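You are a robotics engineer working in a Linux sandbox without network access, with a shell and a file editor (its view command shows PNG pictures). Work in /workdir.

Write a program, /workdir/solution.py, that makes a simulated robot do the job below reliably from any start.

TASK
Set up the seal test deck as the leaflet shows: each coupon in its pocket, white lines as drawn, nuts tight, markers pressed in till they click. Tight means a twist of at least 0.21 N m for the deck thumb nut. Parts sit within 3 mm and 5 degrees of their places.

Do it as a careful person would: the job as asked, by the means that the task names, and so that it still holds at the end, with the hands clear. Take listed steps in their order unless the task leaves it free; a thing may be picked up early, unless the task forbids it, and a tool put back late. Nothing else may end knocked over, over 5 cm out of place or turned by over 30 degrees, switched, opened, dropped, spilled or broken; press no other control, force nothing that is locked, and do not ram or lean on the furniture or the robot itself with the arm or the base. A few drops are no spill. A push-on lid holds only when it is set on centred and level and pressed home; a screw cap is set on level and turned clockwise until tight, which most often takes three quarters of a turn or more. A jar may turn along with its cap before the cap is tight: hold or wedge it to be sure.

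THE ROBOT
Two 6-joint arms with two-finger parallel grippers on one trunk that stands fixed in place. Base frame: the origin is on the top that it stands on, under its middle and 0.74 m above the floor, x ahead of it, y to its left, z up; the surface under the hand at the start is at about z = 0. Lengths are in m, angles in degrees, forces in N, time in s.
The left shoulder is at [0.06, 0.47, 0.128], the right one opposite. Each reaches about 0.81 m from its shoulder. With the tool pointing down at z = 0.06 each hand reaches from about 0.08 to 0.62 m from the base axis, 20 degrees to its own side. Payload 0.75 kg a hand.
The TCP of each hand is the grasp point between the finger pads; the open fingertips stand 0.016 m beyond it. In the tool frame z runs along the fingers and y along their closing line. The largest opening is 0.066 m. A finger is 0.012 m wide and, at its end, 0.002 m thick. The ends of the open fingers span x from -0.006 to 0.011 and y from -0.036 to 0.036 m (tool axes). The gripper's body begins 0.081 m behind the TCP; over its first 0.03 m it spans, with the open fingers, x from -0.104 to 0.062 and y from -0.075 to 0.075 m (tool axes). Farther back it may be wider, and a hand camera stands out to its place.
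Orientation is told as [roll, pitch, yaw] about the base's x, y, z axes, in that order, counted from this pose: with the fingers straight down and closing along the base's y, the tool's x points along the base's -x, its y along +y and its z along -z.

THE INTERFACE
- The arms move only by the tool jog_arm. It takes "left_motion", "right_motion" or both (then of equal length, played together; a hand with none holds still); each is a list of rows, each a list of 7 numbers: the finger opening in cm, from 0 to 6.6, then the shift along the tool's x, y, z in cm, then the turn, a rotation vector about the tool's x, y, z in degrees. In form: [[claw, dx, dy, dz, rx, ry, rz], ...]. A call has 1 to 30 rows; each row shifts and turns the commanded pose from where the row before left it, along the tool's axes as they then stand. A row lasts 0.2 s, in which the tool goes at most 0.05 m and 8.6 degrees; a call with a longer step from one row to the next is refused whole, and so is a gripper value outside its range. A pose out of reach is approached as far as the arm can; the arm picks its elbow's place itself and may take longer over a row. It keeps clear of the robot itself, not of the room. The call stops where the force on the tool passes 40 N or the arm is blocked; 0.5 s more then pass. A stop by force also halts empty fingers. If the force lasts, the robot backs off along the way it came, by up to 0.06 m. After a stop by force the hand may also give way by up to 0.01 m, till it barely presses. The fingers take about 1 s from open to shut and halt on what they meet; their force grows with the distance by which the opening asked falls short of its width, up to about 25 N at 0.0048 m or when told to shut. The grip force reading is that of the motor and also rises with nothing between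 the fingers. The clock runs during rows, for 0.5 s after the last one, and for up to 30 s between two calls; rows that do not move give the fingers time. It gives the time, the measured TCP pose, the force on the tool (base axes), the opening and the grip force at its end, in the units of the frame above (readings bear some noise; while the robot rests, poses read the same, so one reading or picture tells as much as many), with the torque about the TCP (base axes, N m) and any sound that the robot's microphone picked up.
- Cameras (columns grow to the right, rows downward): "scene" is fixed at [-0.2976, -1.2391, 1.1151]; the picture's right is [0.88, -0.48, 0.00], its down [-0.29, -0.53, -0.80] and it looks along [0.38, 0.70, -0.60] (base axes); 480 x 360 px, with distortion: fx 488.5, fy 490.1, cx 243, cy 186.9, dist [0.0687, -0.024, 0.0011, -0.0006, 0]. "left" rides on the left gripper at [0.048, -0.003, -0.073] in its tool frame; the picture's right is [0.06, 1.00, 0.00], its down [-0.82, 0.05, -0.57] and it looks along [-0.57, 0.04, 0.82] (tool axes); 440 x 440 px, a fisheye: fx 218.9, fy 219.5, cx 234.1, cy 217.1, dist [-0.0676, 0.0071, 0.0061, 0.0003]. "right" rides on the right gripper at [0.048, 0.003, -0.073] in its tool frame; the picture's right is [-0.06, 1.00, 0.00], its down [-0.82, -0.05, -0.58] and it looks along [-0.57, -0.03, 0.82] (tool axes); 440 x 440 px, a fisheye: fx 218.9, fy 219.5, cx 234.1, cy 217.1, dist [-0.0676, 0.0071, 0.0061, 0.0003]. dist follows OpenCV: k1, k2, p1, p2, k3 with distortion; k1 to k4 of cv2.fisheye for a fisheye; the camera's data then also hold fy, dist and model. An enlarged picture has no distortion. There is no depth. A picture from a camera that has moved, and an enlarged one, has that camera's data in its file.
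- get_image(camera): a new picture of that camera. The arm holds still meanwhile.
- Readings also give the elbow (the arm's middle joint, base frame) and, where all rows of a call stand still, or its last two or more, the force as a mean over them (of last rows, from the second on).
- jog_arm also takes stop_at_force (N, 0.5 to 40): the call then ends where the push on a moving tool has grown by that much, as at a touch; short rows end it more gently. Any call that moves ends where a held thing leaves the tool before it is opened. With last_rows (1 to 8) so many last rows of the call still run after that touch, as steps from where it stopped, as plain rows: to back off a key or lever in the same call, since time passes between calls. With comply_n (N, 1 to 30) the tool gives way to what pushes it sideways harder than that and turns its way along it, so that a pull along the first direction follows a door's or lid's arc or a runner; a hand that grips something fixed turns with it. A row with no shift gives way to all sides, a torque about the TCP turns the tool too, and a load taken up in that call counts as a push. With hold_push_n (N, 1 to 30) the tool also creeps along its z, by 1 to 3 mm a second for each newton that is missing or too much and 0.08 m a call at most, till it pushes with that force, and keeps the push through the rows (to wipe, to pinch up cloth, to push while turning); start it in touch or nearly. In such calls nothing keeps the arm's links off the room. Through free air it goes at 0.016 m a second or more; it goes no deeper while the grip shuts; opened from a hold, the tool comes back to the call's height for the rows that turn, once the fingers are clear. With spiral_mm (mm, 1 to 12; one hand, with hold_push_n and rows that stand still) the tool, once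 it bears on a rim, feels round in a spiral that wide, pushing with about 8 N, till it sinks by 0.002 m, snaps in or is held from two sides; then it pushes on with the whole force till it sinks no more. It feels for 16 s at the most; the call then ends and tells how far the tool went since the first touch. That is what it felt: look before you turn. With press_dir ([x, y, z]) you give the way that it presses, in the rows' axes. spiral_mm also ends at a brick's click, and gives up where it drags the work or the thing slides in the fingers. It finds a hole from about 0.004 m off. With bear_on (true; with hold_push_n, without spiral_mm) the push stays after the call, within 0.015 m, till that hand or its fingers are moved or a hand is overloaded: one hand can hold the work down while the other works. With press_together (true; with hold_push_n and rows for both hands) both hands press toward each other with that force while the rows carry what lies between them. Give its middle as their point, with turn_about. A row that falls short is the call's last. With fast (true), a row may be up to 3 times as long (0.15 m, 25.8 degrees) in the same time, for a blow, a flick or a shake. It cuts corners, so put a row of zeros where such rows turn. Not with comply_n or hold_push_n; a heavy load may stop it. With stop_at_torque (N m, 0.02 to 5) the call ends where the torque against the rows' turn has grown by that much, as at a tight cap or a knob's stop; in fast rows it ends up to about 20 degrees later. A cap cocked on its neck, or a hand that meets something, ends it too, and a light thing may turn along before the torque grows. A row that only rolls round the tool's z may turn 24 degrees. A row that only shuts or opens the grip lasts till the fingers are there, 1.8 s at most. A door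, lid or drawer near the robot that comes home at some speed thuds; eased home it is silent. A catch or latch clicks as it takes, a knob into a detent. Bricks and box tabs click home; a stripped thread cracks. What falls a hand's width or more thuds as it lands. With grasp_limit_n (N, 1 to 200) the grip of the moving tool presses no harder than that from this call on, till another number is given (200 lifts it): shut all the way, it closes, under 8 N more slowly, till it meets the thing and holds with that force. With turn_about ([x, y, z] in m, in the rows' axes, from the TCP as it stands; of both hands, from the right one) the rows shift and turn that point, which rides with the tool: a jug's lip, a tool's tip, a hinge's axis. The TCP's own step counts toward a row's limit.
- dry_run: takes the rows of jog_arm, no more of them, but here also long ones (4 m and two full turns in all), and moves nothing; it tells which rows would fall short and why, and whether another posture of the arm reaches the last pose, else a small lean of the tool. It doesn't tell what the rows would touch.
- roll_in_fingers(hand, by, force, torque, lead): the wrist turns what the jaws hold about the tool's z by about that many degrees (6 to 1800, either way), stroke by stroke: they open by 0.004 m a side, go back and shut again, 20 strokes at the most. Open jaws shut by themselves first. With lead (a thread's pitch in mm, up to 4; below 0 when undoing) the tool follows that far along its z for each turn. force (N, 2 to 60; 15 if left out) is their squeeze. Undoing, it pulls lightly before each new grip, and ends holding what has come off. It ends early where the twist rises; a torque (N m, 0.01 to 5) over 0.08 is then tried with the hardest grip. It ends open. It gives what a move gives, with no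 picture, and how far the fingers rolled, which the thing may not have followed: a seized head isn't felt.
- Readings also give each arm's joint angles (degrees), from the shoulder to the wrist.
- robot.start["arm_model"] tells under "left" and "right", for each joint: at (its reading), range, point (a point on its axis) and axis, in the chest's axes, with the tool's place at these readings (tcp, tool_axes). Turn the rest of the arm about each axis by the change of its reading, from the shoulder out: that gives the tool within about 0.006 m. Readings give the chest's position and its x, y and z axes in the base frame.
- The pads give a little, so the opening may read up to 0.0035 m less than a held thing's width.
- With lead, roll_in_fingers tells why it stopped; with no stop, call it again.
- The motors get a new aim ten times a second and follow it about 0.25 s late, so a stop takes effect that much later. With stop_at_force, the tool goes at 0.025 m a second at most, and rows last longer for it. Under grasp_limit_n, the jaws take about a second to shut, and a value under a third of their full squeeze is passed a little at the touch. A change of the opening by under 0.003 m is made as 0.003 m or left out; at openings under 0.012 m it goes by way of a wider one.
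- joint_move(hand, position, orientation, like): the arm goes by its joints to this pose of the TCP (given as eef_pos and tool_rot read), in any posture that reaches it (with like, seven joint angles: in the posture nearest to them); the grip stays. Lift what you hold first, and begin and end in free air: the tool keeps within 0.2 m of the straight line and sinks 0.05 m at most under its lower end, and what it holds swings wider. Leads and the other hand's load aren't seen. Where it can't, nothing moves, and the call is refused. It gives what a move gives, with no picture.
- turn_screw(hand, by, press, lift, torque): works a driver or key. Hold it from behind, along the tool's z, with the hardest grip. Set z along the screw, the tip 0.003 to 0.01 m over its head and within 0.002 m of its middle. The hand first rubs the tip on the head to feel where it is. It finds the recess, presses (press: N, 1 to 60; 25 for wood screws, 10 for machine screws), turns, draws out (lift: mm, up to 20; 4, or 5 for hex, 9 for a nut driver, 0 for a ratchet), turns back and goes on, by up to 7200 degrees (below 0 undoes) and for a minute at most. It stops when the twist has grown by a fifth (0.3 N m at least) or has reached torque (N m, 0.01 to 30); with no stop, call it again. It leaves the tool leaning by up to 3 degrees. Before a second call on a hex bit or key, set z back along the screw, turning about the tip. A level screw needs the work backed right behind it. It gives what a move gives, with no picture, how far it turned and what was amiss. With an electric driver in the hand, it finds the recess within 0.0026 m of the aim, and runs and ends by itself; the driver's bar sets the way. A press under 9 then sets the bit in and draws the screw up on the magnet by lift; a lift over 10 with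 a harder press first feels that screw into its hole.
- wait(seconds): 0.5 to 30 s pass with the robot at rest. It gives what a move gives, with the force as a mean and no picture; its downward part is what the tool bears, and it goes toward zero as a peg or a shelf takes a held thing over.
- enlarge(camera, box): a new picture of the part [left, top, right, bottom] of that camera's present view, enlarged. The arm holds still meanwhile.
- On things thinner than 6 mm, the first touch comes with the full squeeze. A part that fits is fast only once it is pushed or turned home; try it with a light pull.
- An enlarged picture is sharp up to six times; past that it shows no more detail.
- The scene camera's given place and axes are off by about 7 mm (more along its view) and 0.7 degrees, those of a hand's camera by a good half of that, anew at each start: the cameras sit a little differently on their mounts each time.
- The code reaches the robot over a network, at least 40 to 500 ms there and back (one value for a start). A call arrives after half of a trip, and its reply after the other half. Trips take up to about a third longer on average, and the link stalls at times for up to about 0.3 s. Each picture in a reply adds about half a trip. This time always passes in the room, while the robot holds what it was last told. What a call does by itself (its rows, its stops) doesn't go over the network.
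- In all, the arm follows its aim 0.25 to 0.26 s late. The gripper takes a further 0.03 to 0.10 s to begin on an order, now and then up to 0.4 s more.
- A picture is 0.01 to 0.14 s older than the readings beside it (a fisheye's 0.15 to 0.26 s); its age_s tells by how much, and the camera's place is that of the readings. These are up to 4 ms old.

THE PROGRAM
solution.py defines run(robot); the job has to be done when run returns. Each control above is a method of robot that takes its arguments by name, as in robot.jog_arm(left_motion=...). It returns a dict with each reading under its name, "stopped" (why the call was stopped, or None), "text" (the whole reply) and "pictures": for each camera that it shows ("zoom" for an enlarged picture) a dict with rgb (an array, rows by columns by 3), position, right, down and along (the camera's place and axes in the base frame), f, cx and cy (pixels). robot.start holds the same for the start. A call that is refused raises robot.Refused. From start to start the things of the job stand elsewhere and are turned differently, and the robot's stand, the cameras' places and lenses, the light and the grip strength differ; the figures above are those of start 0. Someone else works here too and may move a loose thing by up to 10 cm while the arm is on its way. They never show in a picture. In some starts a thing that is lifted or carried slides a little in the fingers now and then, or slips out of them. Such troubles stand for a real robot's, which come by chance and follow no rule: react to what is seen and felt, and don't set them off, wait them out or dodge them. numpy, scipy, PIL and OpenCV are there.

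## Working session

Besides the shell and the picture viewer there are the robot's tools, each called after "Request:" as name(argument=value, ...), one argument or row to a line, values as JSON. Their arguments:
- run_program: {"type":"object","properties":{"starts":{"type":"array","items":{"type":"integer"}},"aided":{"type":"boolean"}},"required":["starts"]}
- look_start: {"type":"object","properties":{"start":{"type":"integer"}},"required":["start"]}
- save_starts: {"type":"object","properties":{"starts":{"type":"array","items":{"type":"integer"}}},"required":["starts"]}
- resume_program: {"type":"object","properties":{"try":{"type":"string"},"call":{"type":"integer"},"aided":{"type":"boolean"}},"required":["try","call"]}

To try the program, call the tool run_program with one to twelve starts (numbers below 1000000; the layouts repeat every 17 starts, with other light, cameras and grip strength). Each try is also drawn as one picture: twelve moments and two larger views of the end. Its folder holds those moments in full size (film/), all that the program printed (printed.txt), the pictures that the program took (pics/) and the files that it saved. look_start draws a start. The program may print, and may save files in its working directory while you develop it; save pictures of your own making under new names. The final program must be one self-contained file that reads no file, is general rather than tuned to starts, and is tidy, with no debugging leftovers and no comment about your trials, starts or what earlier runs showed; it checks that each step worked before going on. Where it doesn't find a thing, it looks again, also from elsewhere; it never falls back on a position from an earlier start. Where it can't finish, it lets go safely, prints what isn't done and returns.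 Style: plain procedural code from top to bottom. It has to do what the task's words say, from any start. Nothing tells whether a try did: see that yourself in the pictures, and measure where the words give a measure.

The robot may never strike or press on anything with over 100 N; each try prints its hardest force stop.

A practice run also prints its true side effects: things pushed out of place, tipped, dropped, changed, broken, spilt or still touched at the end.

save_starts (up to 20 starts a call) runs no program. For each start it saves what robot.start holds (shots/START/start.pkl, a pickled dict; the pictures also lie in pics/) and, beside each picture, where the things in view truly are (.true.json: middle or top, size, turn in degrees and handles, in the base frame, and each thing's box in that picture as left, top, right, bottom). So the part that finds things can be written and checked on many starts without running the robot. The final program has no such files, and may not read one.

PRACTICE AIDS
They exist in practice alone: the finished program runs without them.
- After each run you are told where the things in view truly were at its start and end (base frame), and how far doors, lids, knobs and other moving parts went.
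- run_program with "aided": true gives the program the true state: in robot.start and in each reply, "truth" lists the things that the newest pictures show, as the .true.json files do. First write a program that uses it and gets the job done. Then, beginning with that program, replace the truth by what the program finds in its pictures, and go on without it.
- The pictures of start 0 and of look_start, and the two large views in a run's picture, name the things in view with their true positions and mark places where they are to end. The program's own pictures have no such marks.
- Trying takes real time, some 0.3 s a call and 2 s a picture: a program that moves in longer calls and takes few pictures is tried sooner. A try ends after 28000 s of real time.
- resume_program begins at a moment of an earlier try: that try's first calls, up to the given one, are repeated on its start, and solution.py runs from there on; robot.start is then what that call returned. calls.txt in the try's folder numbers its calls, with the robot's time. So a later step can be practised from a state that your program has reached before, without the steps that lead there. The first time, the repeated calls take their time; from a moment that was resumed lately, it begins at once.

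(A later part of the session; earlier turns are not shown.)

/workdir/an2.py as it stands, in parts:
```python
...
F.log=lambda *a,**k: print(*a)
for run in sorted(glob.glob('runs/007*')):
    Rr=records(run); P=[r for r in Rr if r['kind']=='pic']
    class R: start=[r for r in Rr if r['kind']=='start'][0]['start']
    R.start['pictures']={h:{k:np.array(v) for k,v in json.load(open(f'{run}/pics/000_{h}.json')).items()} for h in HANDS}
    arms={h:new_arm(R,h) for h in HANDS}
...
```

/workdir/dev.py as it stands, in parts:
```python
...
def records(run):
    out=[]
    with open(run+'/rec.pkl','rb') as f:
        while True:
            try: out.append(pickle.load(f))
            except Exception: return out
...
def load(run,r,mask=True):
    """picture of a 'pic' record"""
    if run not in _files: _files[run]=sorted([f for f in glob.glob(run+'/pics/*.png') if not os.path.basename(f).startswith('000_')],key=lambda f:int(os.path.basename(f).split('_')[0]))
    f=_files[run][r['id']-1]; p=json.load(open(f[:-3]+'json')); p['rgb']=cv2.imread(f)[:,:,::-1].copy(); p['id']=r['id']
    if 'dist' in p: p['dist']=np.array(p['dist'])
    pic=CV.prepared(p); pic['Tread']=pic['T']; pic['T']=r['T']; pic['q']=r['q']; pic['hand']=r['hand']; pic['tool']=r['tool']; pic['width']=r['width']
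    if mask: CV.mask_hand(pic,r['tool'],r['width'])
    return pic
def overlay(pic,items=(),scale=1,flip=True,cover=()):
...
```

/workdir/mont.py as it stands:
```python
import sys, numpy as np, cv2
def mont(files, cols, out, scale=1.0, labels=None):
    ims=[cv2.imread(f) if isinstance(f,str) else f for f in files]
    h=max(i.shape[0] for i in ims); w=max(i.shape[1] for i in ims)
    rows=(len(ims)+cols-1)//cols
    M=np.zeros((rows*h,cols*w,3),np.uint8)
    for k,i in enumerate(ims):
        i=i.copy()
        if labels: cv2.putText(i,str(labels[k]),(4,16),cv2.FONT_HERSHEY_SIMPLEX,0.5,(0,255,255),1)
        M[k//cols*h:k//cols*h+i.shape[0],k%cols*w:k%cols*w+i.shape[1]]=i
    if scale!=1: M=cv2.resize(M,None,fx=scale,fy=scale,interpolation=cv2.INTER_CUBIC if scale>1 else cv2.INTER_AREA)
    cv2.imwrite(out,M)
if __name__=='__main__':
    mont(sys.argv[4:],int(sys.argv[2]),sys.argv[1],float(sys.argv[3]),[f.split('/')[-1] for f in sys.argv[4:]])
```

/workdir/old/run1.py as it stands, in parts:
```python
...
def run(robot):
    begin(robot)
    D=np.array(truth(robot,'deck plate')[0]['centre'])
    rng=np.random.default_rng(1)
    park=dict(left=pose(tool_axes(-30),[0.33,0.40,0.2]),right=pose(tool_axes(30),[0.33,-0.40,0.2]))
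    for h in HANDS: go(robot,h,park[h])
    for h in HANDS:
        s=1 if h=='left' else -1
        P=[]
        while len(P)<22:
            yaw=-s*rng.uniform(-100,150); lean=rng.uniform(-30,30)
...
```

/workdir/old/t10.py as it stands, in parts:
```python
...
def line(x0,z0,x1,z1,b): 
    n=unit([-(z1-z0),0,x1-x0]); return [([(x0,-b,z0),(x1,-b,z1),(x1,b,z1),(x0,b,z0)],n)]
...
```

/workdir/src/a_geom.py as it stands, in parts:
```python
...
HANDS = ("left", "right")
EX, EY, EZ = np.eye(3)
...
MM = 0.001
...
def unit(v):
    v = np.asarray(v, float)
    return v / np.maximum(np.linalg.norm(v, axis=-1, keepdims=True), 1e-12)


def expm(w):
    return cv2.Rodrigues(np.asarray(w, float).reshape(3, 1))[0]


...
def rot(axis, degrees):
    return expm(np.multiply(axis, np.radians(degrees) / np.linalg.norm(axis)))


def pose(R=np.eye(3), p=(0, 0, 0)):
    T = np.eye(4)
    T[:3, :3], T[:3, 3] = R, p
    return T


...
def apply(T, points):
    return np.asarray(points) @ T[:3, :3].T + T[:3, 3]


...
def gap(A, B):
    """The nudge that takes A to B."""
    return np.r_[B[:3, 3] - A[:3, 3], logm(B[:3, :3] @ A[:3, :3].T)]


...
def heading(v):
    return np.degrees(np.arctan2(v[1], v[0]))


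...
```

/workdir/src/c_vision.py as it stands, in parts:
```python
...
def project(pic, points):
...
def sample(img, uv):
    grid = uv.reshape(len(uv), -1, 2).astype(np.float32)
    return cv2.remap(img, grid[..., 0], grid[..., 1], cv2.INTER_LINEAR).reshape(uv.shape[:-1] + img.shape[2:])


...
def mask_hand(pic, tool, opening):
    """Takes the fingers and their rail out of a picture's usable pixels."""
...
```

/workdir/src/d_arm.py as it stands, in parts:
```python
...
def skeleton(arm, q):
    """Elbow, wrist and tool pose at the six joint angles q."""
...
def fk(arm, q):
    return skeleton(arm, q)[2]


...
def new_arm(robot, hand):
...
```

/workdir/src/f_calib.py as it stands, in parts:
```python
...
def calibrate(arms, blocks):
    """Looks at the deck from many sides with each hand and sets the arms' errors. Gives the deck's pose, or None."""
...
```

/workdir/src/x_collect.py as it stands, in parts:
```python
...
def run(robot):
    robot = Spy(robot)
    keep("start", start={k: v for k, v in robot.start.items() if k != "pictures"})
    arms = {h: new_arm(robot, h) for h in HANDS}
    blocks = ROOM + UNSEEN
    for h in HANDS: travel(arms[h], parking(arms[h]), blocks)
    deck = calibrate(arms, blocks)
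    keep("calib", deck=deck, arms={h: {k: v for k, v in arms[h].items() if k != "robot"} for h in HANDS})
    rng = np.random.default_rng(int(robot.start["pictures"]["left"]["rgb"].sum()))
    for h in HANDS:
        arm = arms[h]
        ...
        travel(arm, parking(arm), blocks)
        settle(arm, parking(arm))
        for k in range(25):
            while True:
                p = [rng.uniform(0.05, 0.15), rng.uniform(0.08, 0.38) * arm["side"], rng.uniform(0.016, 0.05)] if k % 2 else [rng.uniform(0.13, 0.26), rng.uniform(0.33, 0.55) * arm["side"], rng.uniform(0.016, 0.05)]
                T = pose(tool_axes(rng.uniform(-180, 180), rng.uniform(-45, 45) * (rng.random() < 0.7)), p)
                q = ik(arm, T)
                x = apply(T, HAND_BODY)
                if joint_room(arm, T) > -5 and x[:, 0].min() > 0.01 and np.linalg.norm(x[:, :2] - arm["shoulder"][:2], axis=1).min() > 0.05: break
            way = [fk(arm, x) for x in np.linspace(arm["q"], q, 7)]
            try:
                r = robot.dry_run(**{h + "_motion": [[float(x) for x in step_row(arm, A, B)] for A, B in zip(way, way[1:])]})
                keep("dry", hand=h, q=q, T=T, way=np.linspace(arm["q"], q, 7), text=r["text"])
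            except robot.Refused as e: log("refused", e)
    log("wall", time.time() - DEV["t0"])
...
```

View /workdir/v/a.png

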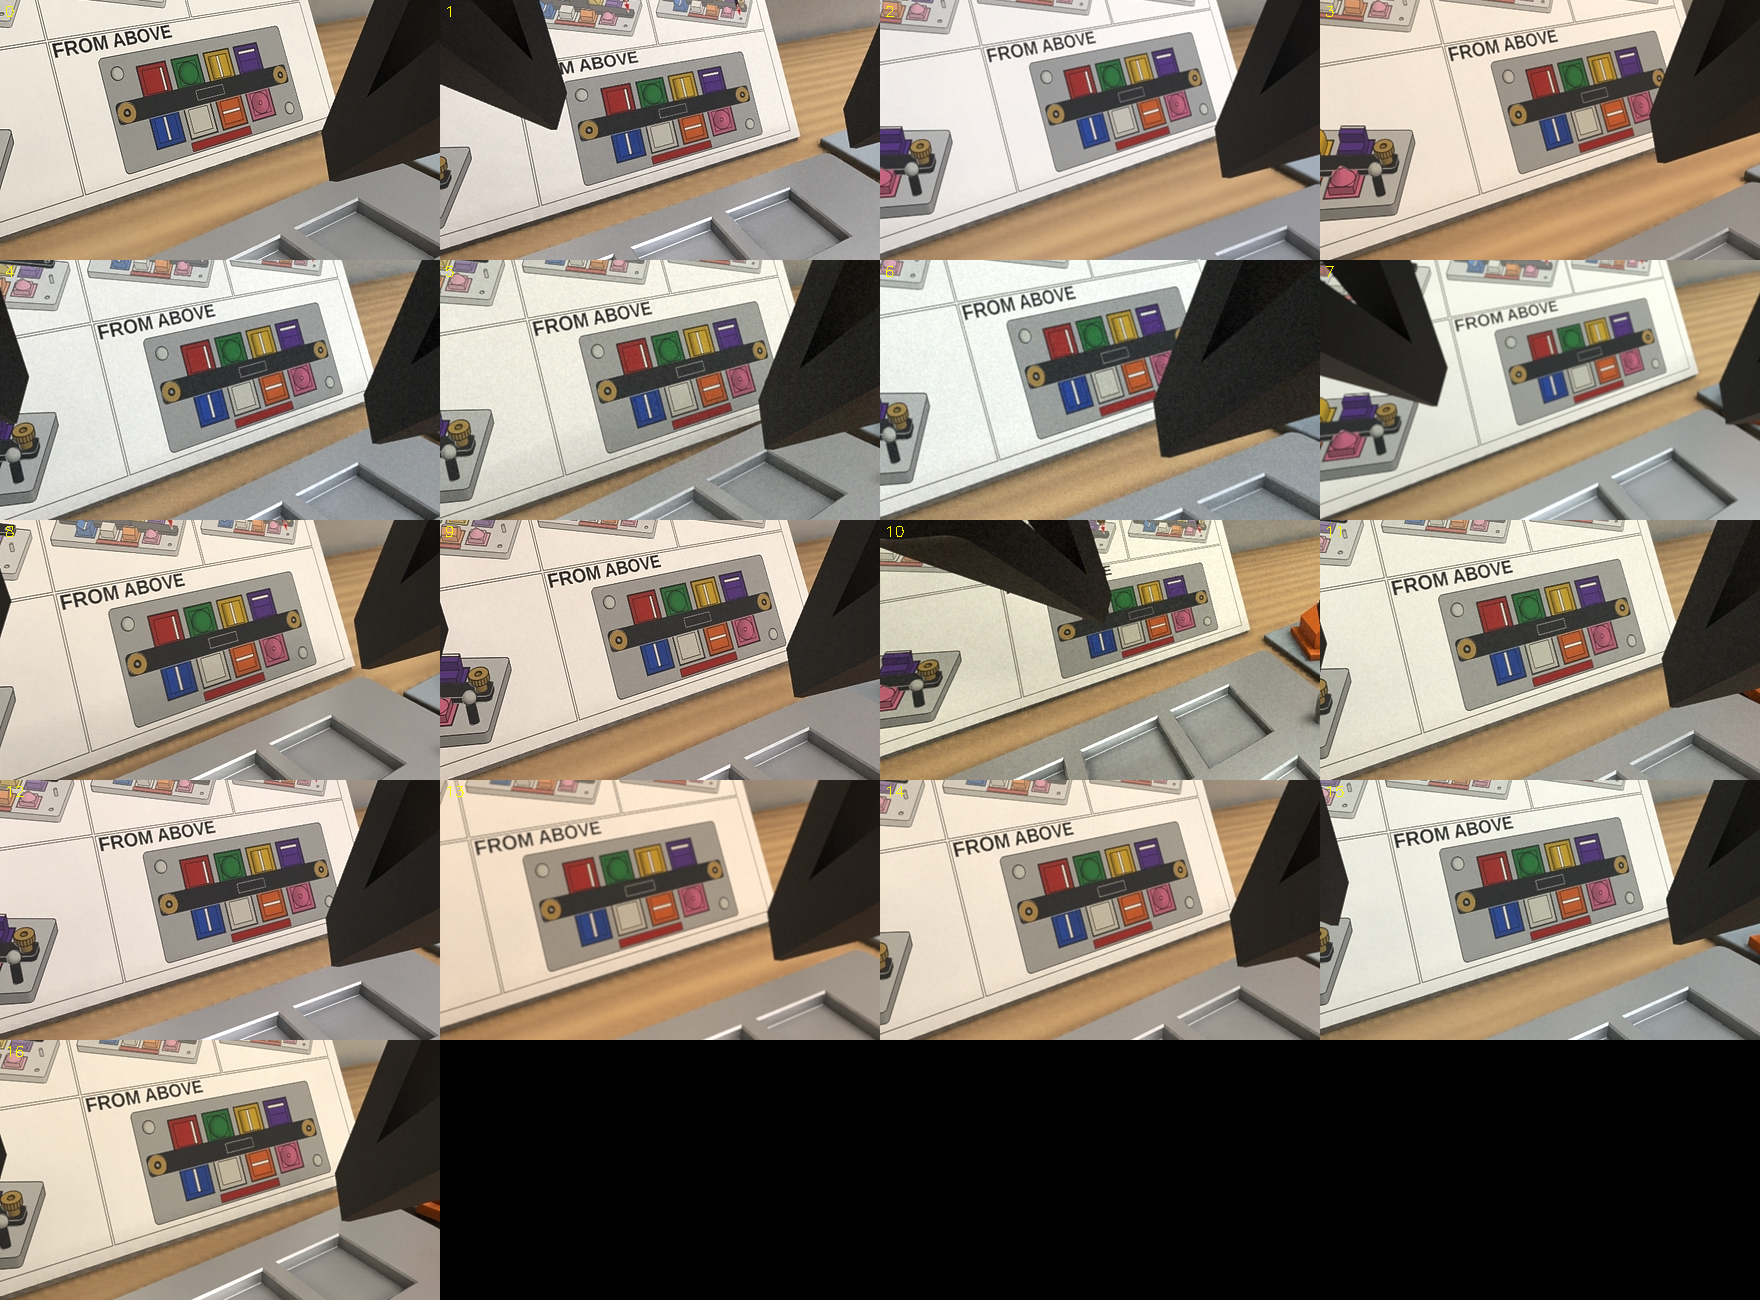

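```bash
cd /workdir && cat > data.py <<'E'
from dev import *
import f_calib as F
from f_calib import *
RUNS=sorted(glob.glob('runs/007*')+glob.glob('runs/009*')+glob.glob('runs/010*'),key=lambda r:int(r.split('start')[1]))
def short(n): return {'deck thumb nut':'nut','tracking marker':'marker','clamp bar':'bar'}.get(n,n.split()[0])
def fresh_arms(run,Rr):
    class R: start=[r for r in Rr if r['kind']=='start'][0]['start']
    R.start['pictures']={h:{k:np.array(v) for k,v in json.load(open(f'{run}/pics/000_{h}.json')).items()} for h in HANDS}
    return {h:new_arm(R,h) for h in HANDS}
def repose(pic,arms):
    a=arms[pic['hand']]; pic['tool']=fk(a,pic['q']+a['offsets']); pic['T']=pic['tool']@a['mount']
    pic['free'][:]=pic['k'] is None
    if pic['k'] is not None: cv2.circle(pic['free'],tuple(int(x) for x in pic['c']),218,1,-1)
    mask_hand(pic,pic['tool'],pic['width']); return pic
if __name__=='__main__':
  OUT={}
  for run in RUNS:
    Rr=records(run); P=[r for r in Rr if r['kind']=='pic']; arms=fresh_arms(run,Rr)
    pics=[load(run,r) for r in P[:18]]
    for p in pics: repose(p,arms)
    wide=iter([p for p in pics if p['k'] is not None]); zz=iter([p for p in pics if p['k'] is None])
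    F.look=lambda arm: next(wide); F.enlarge=lambda *a: next(zz); F.travel=lambda *a: True
    S={}; orig=solve_errors
    def spy(arms,sights,mounts): S.update(sights=list(sights),mounts=dict(mounts)); return orig(arms,sights,mounts)
    F.solve_errors=spy
    deck=calibrate(arms,[])
    things=[]
    for r in Rr:
        if r['kind']=='truth':
            for t in r['truth']:
                if not any(t['name']==u['name'] and np.linalg.norm(np.subtract(t['centre'],u['centre']))<0.012 for u in things): things.append(t)
    survey=[];close=[]
    for i,r in enumerate(Rr):
        if r['kind']=='mark':
            nx=[]
            for x in Rr[i+1:]:
                if x['kind']=='pic': nx.append(x)
                if x['kind']=='call': break
            if r['what']=='survey': survey.append(nx[0])
            if r['what']=='close': close.append((r['thing'],nx))
    OUT[run]=dict(arms={h:{k:v for k,v in a.items() if k!='robot'} for h,a in arms.items()},deck=deck,things=things,survey=survey,close=close,deckviews=[r for r in P[:18] if r['k'] is not None],**S)
    t=[t for t in things if t['name']=='deck plate'][0]
    print(run,np.round((deck[:2,3]-t['centre'][:2])*1000,1),round(heading(deck[:3,0])-90-t['yaw'],1),len(S['sights']))
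  pickle.dump(OUT,open('data.pkl','wb'))
E
python3 data.py; python3 - <<'E'
from dev import *
D=pickle.load(open('data.pkl','rb'))
for n in ('coupon board','clamp board','soft goods tote','deck leaflet','clamp bar'):
    print(n)
    for run,d in D.items():
        print('  ',[(t['centre'],t['yaw'],t['tilt']) for t in d['things'] if t['name']==n],end='')
    print()
print({t['name']:t['size'] for d in D.values() for t in d['things']})
E
```

```text
runs/007_start17 [3.  0.8] -0.1 14
runs/009_start18 [ 1.6 -2.6] -0.1 14
runs/009_start19 [-1.8 -2.5] -1.2 14
runs/009_start20 [-6.8  0.2] -0.9 14
runs/009_start21 [-5.1  3.8] 0.5 14
runs/009_start22 [ 0.  -6.3] -0.3 14
runs/009_start23 [-0.8  2.3] 0.5 14
runs/009_start24 [-3.3  2.7] 0.1 14
runs/007_start25 [-4.6 -1.2] 0.8 14
runs/009_start26 [-6.   0.4] -0.9 14
runs/009_start27 [5.  0.5] 0.1 14
runs/009_start28 [1.3 1.1] -0.0 14
runs/009_start29 [-0.6 -1.7] -0.8 14
runs/009_start30 [ 0.9 -0.8] -1.2 14
runs/010_start31 [-3.5 -0.4] -0.3 14
runs/010_start32 [5.4 0.9] -0.0 14
runs/010_start33 [-0.3  5.5] 0.3 14
coupon board
   [([0.37, 0.299, 0.011], -90.0, 0)]   [([0.37, 0.349, 0.011], -90.0, 0)]   [([0.37, 0.299, 0.011], -90.0, 0)]   [([0.37, 0.299, 0.011], -90.0, 0)]   [([0.37, 0.299, 0.011], -90.0, 0)]   [([0.37, 0.299, 0.011], -90.0, 0)]   [([0.37, 0.249, 0.011], -90.0, 0)]   [([0.37, 0.349, 0.011], -90.0, 0)]   [([0.37, 0.299, 0.011], -90.0, 0)]   [([0.348, 0.293, 0.011], -91.0, 0)]   [([0.37, 0.399, 0.011], -90.0, 0)]   [([0.37, 0.299, 0.011], -90.0, 0)]   [([0.37, 0.299, 0.011], -90.0, 0)]   [([0.37, 0.299, 0.011], -90.0, 0)]   [([0.37, 0.299, 0.011], -90.0, 0)]   [([0.37, 0.299, 0.011], -90.0, 0)]   [([0.37, 0.299, 0.011], -90.0, 0)]
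clamp board
   [([0.355, -0.329, 0.008], -90.0, 0)]   [([0.37, -0.274, 0.008], -90.0, 0)]   [([0.37, -0.324, 0.008], -90.0, 0)]   [([0.342, -0.335, 0.008], -89.0, 0)]   [([0.37, -0.324, 0.008], -90.0, 0)]   [([0.354, -0.334, 0.008], -86.0, 0)]   [([0.37, -0.374, 0.008], -90.0, 0)]   [([0.37, -0.274, 0.008], -90.0, 0)]   [([0.351, -0.33, 0.008], -87.0, 0)]   [([0.367, -0.314, 0.008], -90.0, 0)]   [([0.37, -0.224, 0.008], -90.0, 0)]   [([0.37, -0.324, 0.008], -90.0, 0)]   [([0.348, -0.34, 0.008], -87.0, 0)]   [([0.355, -0.345, 0.008], -89.0, 0)]   [([0.37, -0.324, 0.008], -90.0, 0)]   [([0.37, -0.324, 0.008], -90.0, 0)]   [([0.357, -0.336, 0.008], -87.0, 0)]
soft goods tote
   [([0.362, -0.59, 0.045], -90.0, 0)]   [([0.362, -0.54, 0.045], -90.0, 0)]   [([0.362, -0.59, 0.045], -90.0, 0)]   [([0.362, -0.59, 0.045], -90.0, 0)]   [([0.362, -0.59, 0.045], -90.0, 0)]   [([0.362, -0.59, 0.045], -90.0, 0)]   []   [([0.362, -0.54, 0.045], -90.0, 0)]   [([0.362, -0.59, 0.045], -90.0, 0)]   [([0.362, -0.59, 0.045], -90.0, 0)]   [([0.362, -0.49, 0.045], -90.0, 0)]   [([0.362, -0.59, 0.045], -90.0, 0)]   [([0.362, -0.59, 0.045], -90.0, 0)]   [([0.362, -0.59, 0.045], -90.0, 0)]   [([0.362, -0.59, 0.045], -90.0, 0)]   [([0.362, -0.59, 0.045], -90.0, 0)]   [([0.362, -0.59, 0.045], -90.0, 0)]
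deck leaflet
   [([0.618, -0.002, 0.133], -88.0, 0)]   [([0.614, 0.063, 0.133], -91.0, 0)]   []   [([0.617, -0.05, 0.133], -90.0, 0)]   [([0.61, -0.009, 0.133], -91.0, 0)]   [([0.605, -0.012, 0.133], -90.0, 0)]   [([0.62, -0.074, 0.133], -90.0, 0)]   [([0.615, 0.029, 0.133], -89.0, 0)]   [([0.614, 0.002, 0.133], -90.0, 0)]   []   [([0.615, 0.108, 0.133], -91.0, 0)]   [([0.612, -0.008, 0.133], -92.0, 0)]   [([0.615, -0.013, 0.133], -92.0, 0)]   [([0.62, 0.016, 0.133], -91.0, 0)]   [([0.612, -0.002, 0.133], -89.0, 0)]   [([0.613, -0.006, 0.133], -92.0, 0)]   [([0.617, -0.019, 0.133], -92.0, 0)]
clamp bar
   [([0.356, -0.414, 0.043], 0.0, 0)]   [([0.328, -0.392, 0.035], 178.0, 0)]   [([0.37, -0.409, 0.043], 0.0, 0)]   [([0.343, -0.42, 0.043], 1.0, 0)]   [([0.37, -0.409, 0.043], 0.0, 0)]   [([0.36, -0.418, 0.043], 4.0, 0)]   [([0.37, -0.459, 0.043], 0.0, 0)]   [([0.4, -0.366, 0.043], 168.0, 0)]   [([0.356, -0.415, 0.043], 3.0, 0)]   [([0.367, -0.399, 0.043], 0.0, 0)]   [([0.266, -0.36, 0.031], -180.0, 21)]   [([0.37, -0.409, 0.043], 0.0, 0)]   [([0.352, -0.425, 0.043], 3.0, 0)]   [([0.383, -0.458, 0.038], 2.0, 18)]   [([0.198, -0.265, 0.027], -90.0, 0)]   [([0.37, -0.409, 0.043], 0.0, 0)]   [([0.362, -0.421, 0.043], 3.0, 0)]Traceback (most recent call last):
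  File "<stdin>", line 8, in <module>
KeyError: 'size'
```

```bash
cd /workdir && cat > an3.py <<'E'
from data import *
D=pickle.load(open('data.pkl','rb'))
def torques(arm,q):
    e,w,T=skeleton(arm,q); s=arm['shoulder']; c=T[:3,3]-T[:3,2]*0.115-T[:3,0]*0.012
    y=rot(EZ,q[0])[:,1]; f=unit(w-e); y5=(rot(EZ,q[0])@rot(EY,q[1]+q[2]-90)@rot(EX,q[3]))[:,1]
    ax=[EZ,y,y,f,y5,T[:3,2]]; pt=[s,s,e,w,w,w]; coms=[(1,(s+e)/2,.8),(2,(e+w)/2,.7),(5,c,.7)]
    return np.array([sum(m*9.8*ax[j]@np.cross(c-pt[j],-EZ) for k,c,m in coms if k>=j) for j in range(6)])
from scipy.optimize import least_squares
tot={}
for run,d in D.items():
    arms=d['arms']; S=[(h,q,M,torques(arms[h],q)) for h,q,M in d['sights']]
    for kind in ('o','og','ob','ow'):
        def res(x):
            deck=pose(rot(EZ,x[2]),[x[0]*MM,x[1]*MM,0]); out=[]
            E={h:x[3+k*12:15+k*12] for k,h in enumerate(HANDS)}
            for h,q,M,t in S:
                e=E[h]; dq=e[:6].copy()
                if kind=='og': dq+=e[6:]*t*[0,.1,.2,2,2,2]
                if kind=='ob': dq+=e[6:]*np.tanh(t/0.03)*[0,0,0,1,1,1]
                T=fk(arms[h],q+dq)
                if kind=='ow': T=T@pose(expm(np.radians(e[9:])),e[6:9]*MM*3)
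                out.append(gap(deck,T@arms[h]['mount']@M)/np.repeat([.0015,.007],3))
            return np.r_[np.concatenate(out),x[3:9]/3,x[15:21]/3,x[9:15],x[21:27]]
        x0=np.r_[d['deck'][:2,3]/MM,heading(d['deck'][:3,0]),arms['left']['offsets'],np.zeros(6),arms['right']['offsets'],np.zeros(6)]
        s=least_squares(res,x0,loss='soft_l1',diff_step=None,jac=lambda x:np.array([res(x+.05*e)-res(x) for e in np.eye(27)]).T/.05,max_nfev=5)
        r=res(s.x)[:84].reshape(-1,6); tot.setdefault(kind,[]).append((r,s.x))
for k,v in tot.items():
    r=np.vstack([a for a,b in v]); X=np.array([b for a,b in v]); G=np.vstack([X[:,9:15],X[:,21:27]])
    print(k,np.round(np.median(np.abs(r),0)*1.48*np.repeat([1.5,.4],3),2),'extra mean',G.mean(0).round(2),'std',G.std(0).round(2))
print(np.round(np.median(np.array([a for a,b in tot['o']]),0)*np.repeat([1.5,.4],3),1))
E
python3 an3.py
```

```text
o [0.63 0.59 0.74 0.36 0.31 0.12] extra mean [-0.  0. -0.  0. -0.  0.] std [0. 0. 0. 0. 0. 0.]
og [0.64 0.47 0.7  0.33 0.27 0.13] extra mean [-0.    0.52  0.04  0.27  0.   -0.  ] std [0.   0.27 0.04 0.14 0.17 0.  ]
ob [0.52 0.52 0.9  0.33 0.26 0.12] extra mean [ 0.   -0.    0.    0.1  -0.02 -0.03] std [0.   0.   0.   0.05 0.06 0.05]
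ow [0.32 0.42 0.63 0.4  0.28 0.12] extra mean [-0.1   0.09 -0.35  0.01  0.03  0.04] std [0.18 0.19 0.21 0.07 0.07 0.16]
[[-0.4 -0.1 -0.  -0.3 -0.5  0. ]
 [ 0.4 -0.2 -0.8  0.1 -0.3  0.1]
 [-0.3 -0.6  0.2 -0.3  0.1  0.1]
 [ 0.1  0.  -0.5  0.2 -0.1  0.1]
 [-0.3 -0.4 -0.2  0.1  0.1 -0.1]
 [ 0.3  0.8  0.4 -0.  -0.1 -0.1]
 [ 0.4 -0.   0.4 -0.4  0.3  0.1]
 [-0.7 -0.2  1.   0.4 -0.5  0.1]
 [ 0.3 -0.5 -0.5 -0.3 -0.1 -0.2]
 [-0.6  0.2  0.6  0.5  0.  -0.1]
 [ 0.8  0.3 -1.6 -0.2 -0.2 -0. ]
 [ 0.4  0.3 -0.9 -0.3 -0.  -0. ]
 [ 0.4 -0.3  0.3  0.2 -0.2  0. ]
 [-0.3  0.4  0.   0.2  0.3  0. ]]
```

```bash
cd /workdir && python3 - <<'E'
from data import *
D=pickle.load(open('data.pkl','rb'))
ims=[];lb=[]
for run in ('runs/009_start27','runs/009_start30'):
    for r in D[run]['survey'][:16]:
        ims.append(overlay(load(run,r))[110:])
mont([ims[i] for i in (0,1,2,4,6,7,8,9,10,12,13,15,16+8,16+10,16+13,16+15)],4,'v/a.png',1)
E
```

```text
(no output)
```

View /workdir/v/a.png

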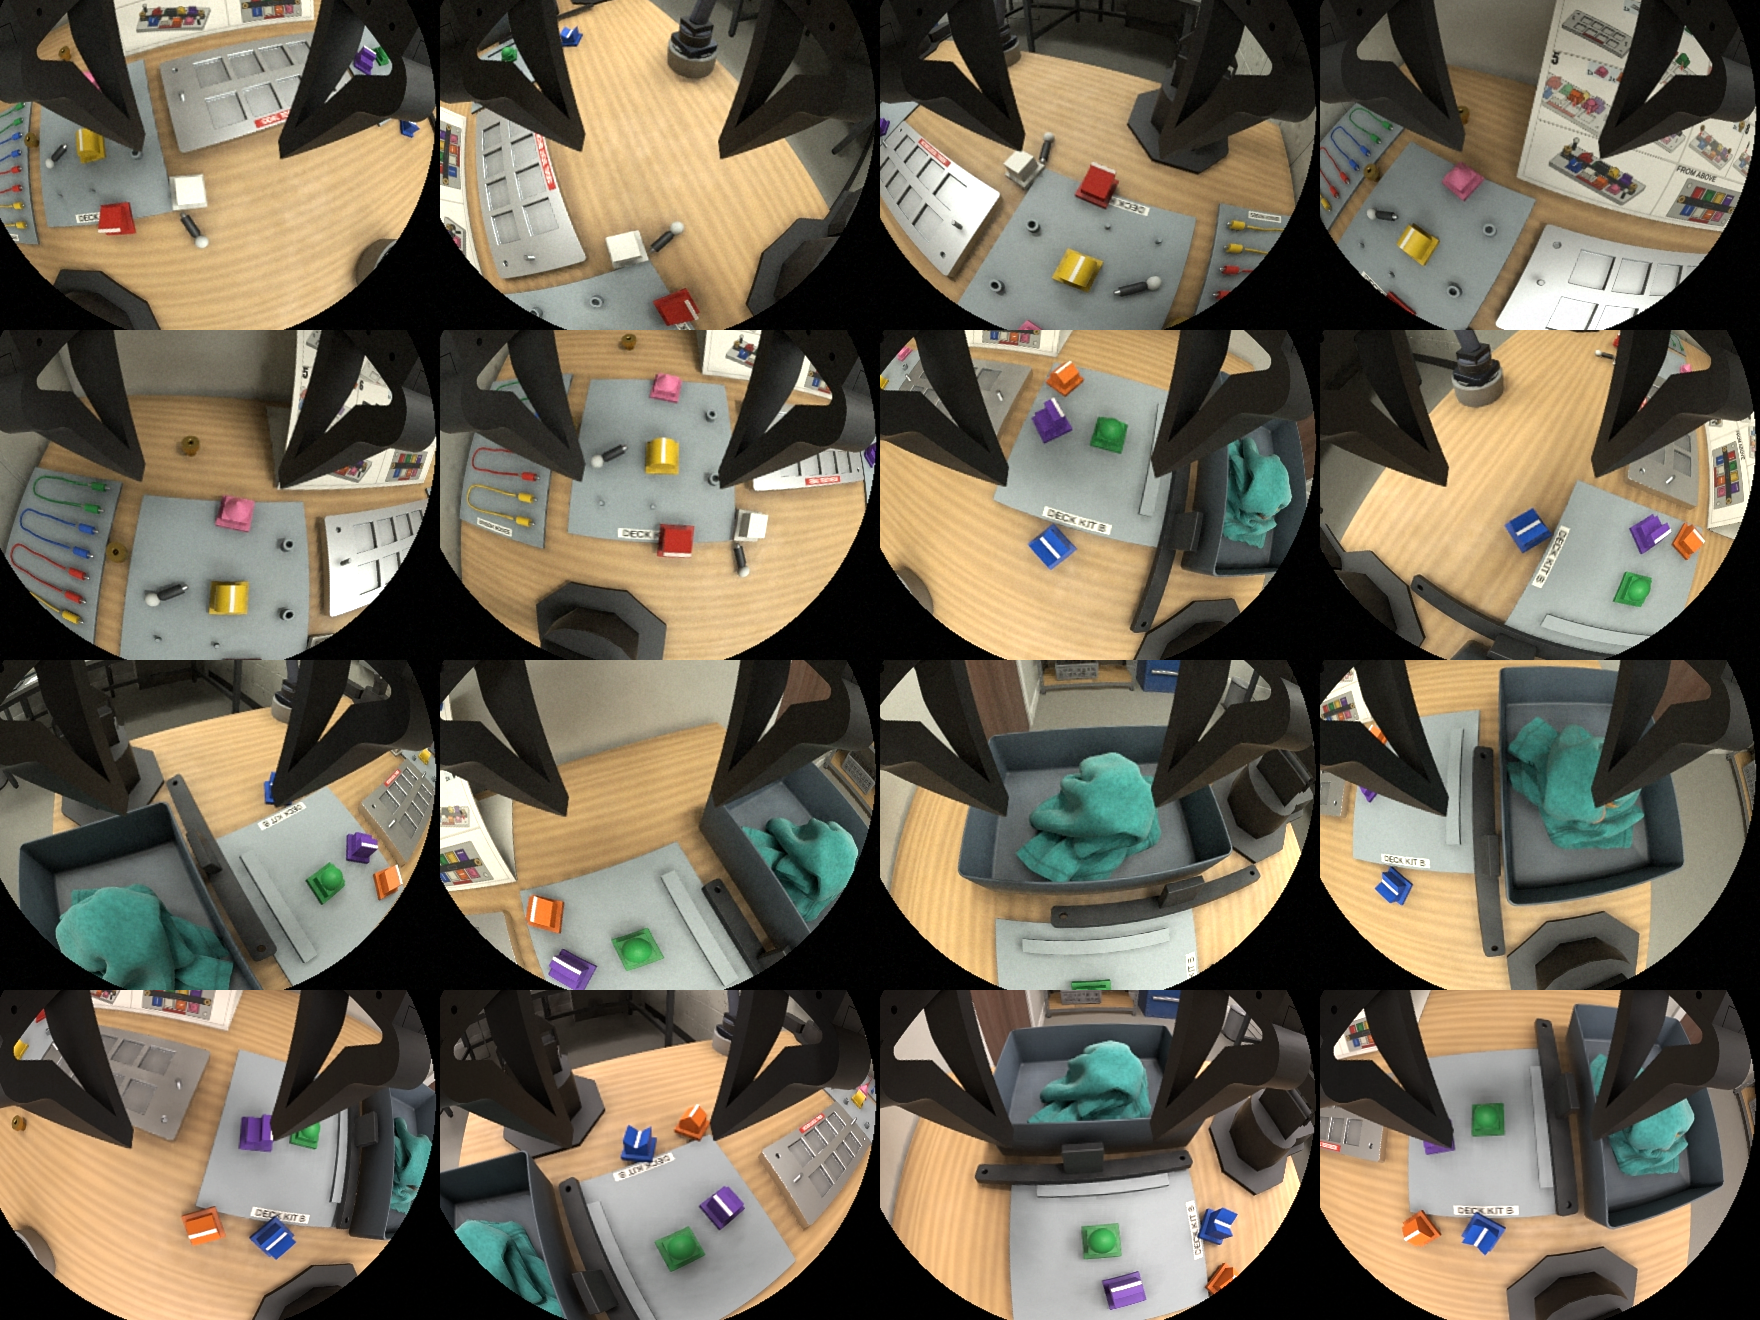

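```bash
cd /workdir && python3 - <<'E'
from data import *
D=pickle.load(open('data.pkl','rb'))
def mosaic(name,z,hx,hy,runs,sc=1.0):
    acc=[]
    for run in runs:
        d=D[run]; t=[t for t in d['things'] if t['name']==name][0]
        T=pose(rot(EZ,t['yaw']+90),np.r_[t['centre'][:2],0])
        X,Y=np.meshgrid(np.arange(hx,-hx-.1,-sc),np.arange(hy,-hy-.1,-sc),indexing='ij')
        P=apply(T,np.dstack([X,Y,np.full(X.shape,z)])*MM)
        for r in d['survey']:
            if (r['hand']=='left')!=(T[1,3]>0): continue
            pic=repose(load(run,r),d['arms']); uv=project(pic,P)
            im=sample(pic['rgb'],uv).astype(np.float16); im[(sample(pic['free'],uv)==0)]=np.nan; acc.append(im)
    im=np.nan_to_num(np.nanmedian(np.array(acc),0)).astype(np.uint8)[:,:,::-1].copy()
    im=cv2.convertScaleAbs(im,alpha=1.3)
    for v in range(-400,401,50):
        cv2.line(im,(int((hy-v)/sc),0),(int((hy-v)/sc),8),(0,0,255)); cv2.putText(im,str(v),(int((hy-v)/sc)-10,20),0,.35,(0,0,255))
        cv2.line(im,(0,int((hx-v)/sc)),(8,int((hx-v)/sc)),(0,0,255)); cv2.putText(im,str(v),(10,int((hx-v)/sc)+4),0,.35,(0,0,255))
    return im
import warnings; warnings.simplefilter('ignore')
R=['runs/009_start28','runs/007_start17','runs/009_start29']
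mont([mosaic('coupon board',8,200,350,R),mosaic('coupon board',22,200,350,R),mosaic('clamp board',16,200,350,['runs/009_start27','runs/010_start31','runs/009_start30']),mosaic('soft goods tote',90,200,350,R)],2,'v/a.png',1.2)
print({t['name']:t.get('size') for d in D.values() for t in d['things'] if 'coupon' not in t['name']})
E
```

```text
{'deck plate': [0.33, 0.156, 0.041], 'clamp bar': [0.314, 0.03, 0.054], 'deck thumb nut': [0.029, 0.029, 0.027], 'tracking marker': [0.019, 0.019, 0.058], 'teal t-shirt': None, 'soft goods tote': [0.215, 0.3, 0.09], 'deck leaflet': [0.42, 0.193, 0.265], 'yellow hose plug': [0.013, 0.013, 0.042], 'blue hose plug': [0.013, 0.013, 0.042], 'yellow hose': None, 'red hose': None, 'clamp board': [0.24, 0.26, 0.016], 'red hose plug': [0.013, 0.013, 0.042], 'green hose plug': [0.013, 0.013, 0.042], 'sensor hose board': [0.215, 0.31, 0.008]}
```

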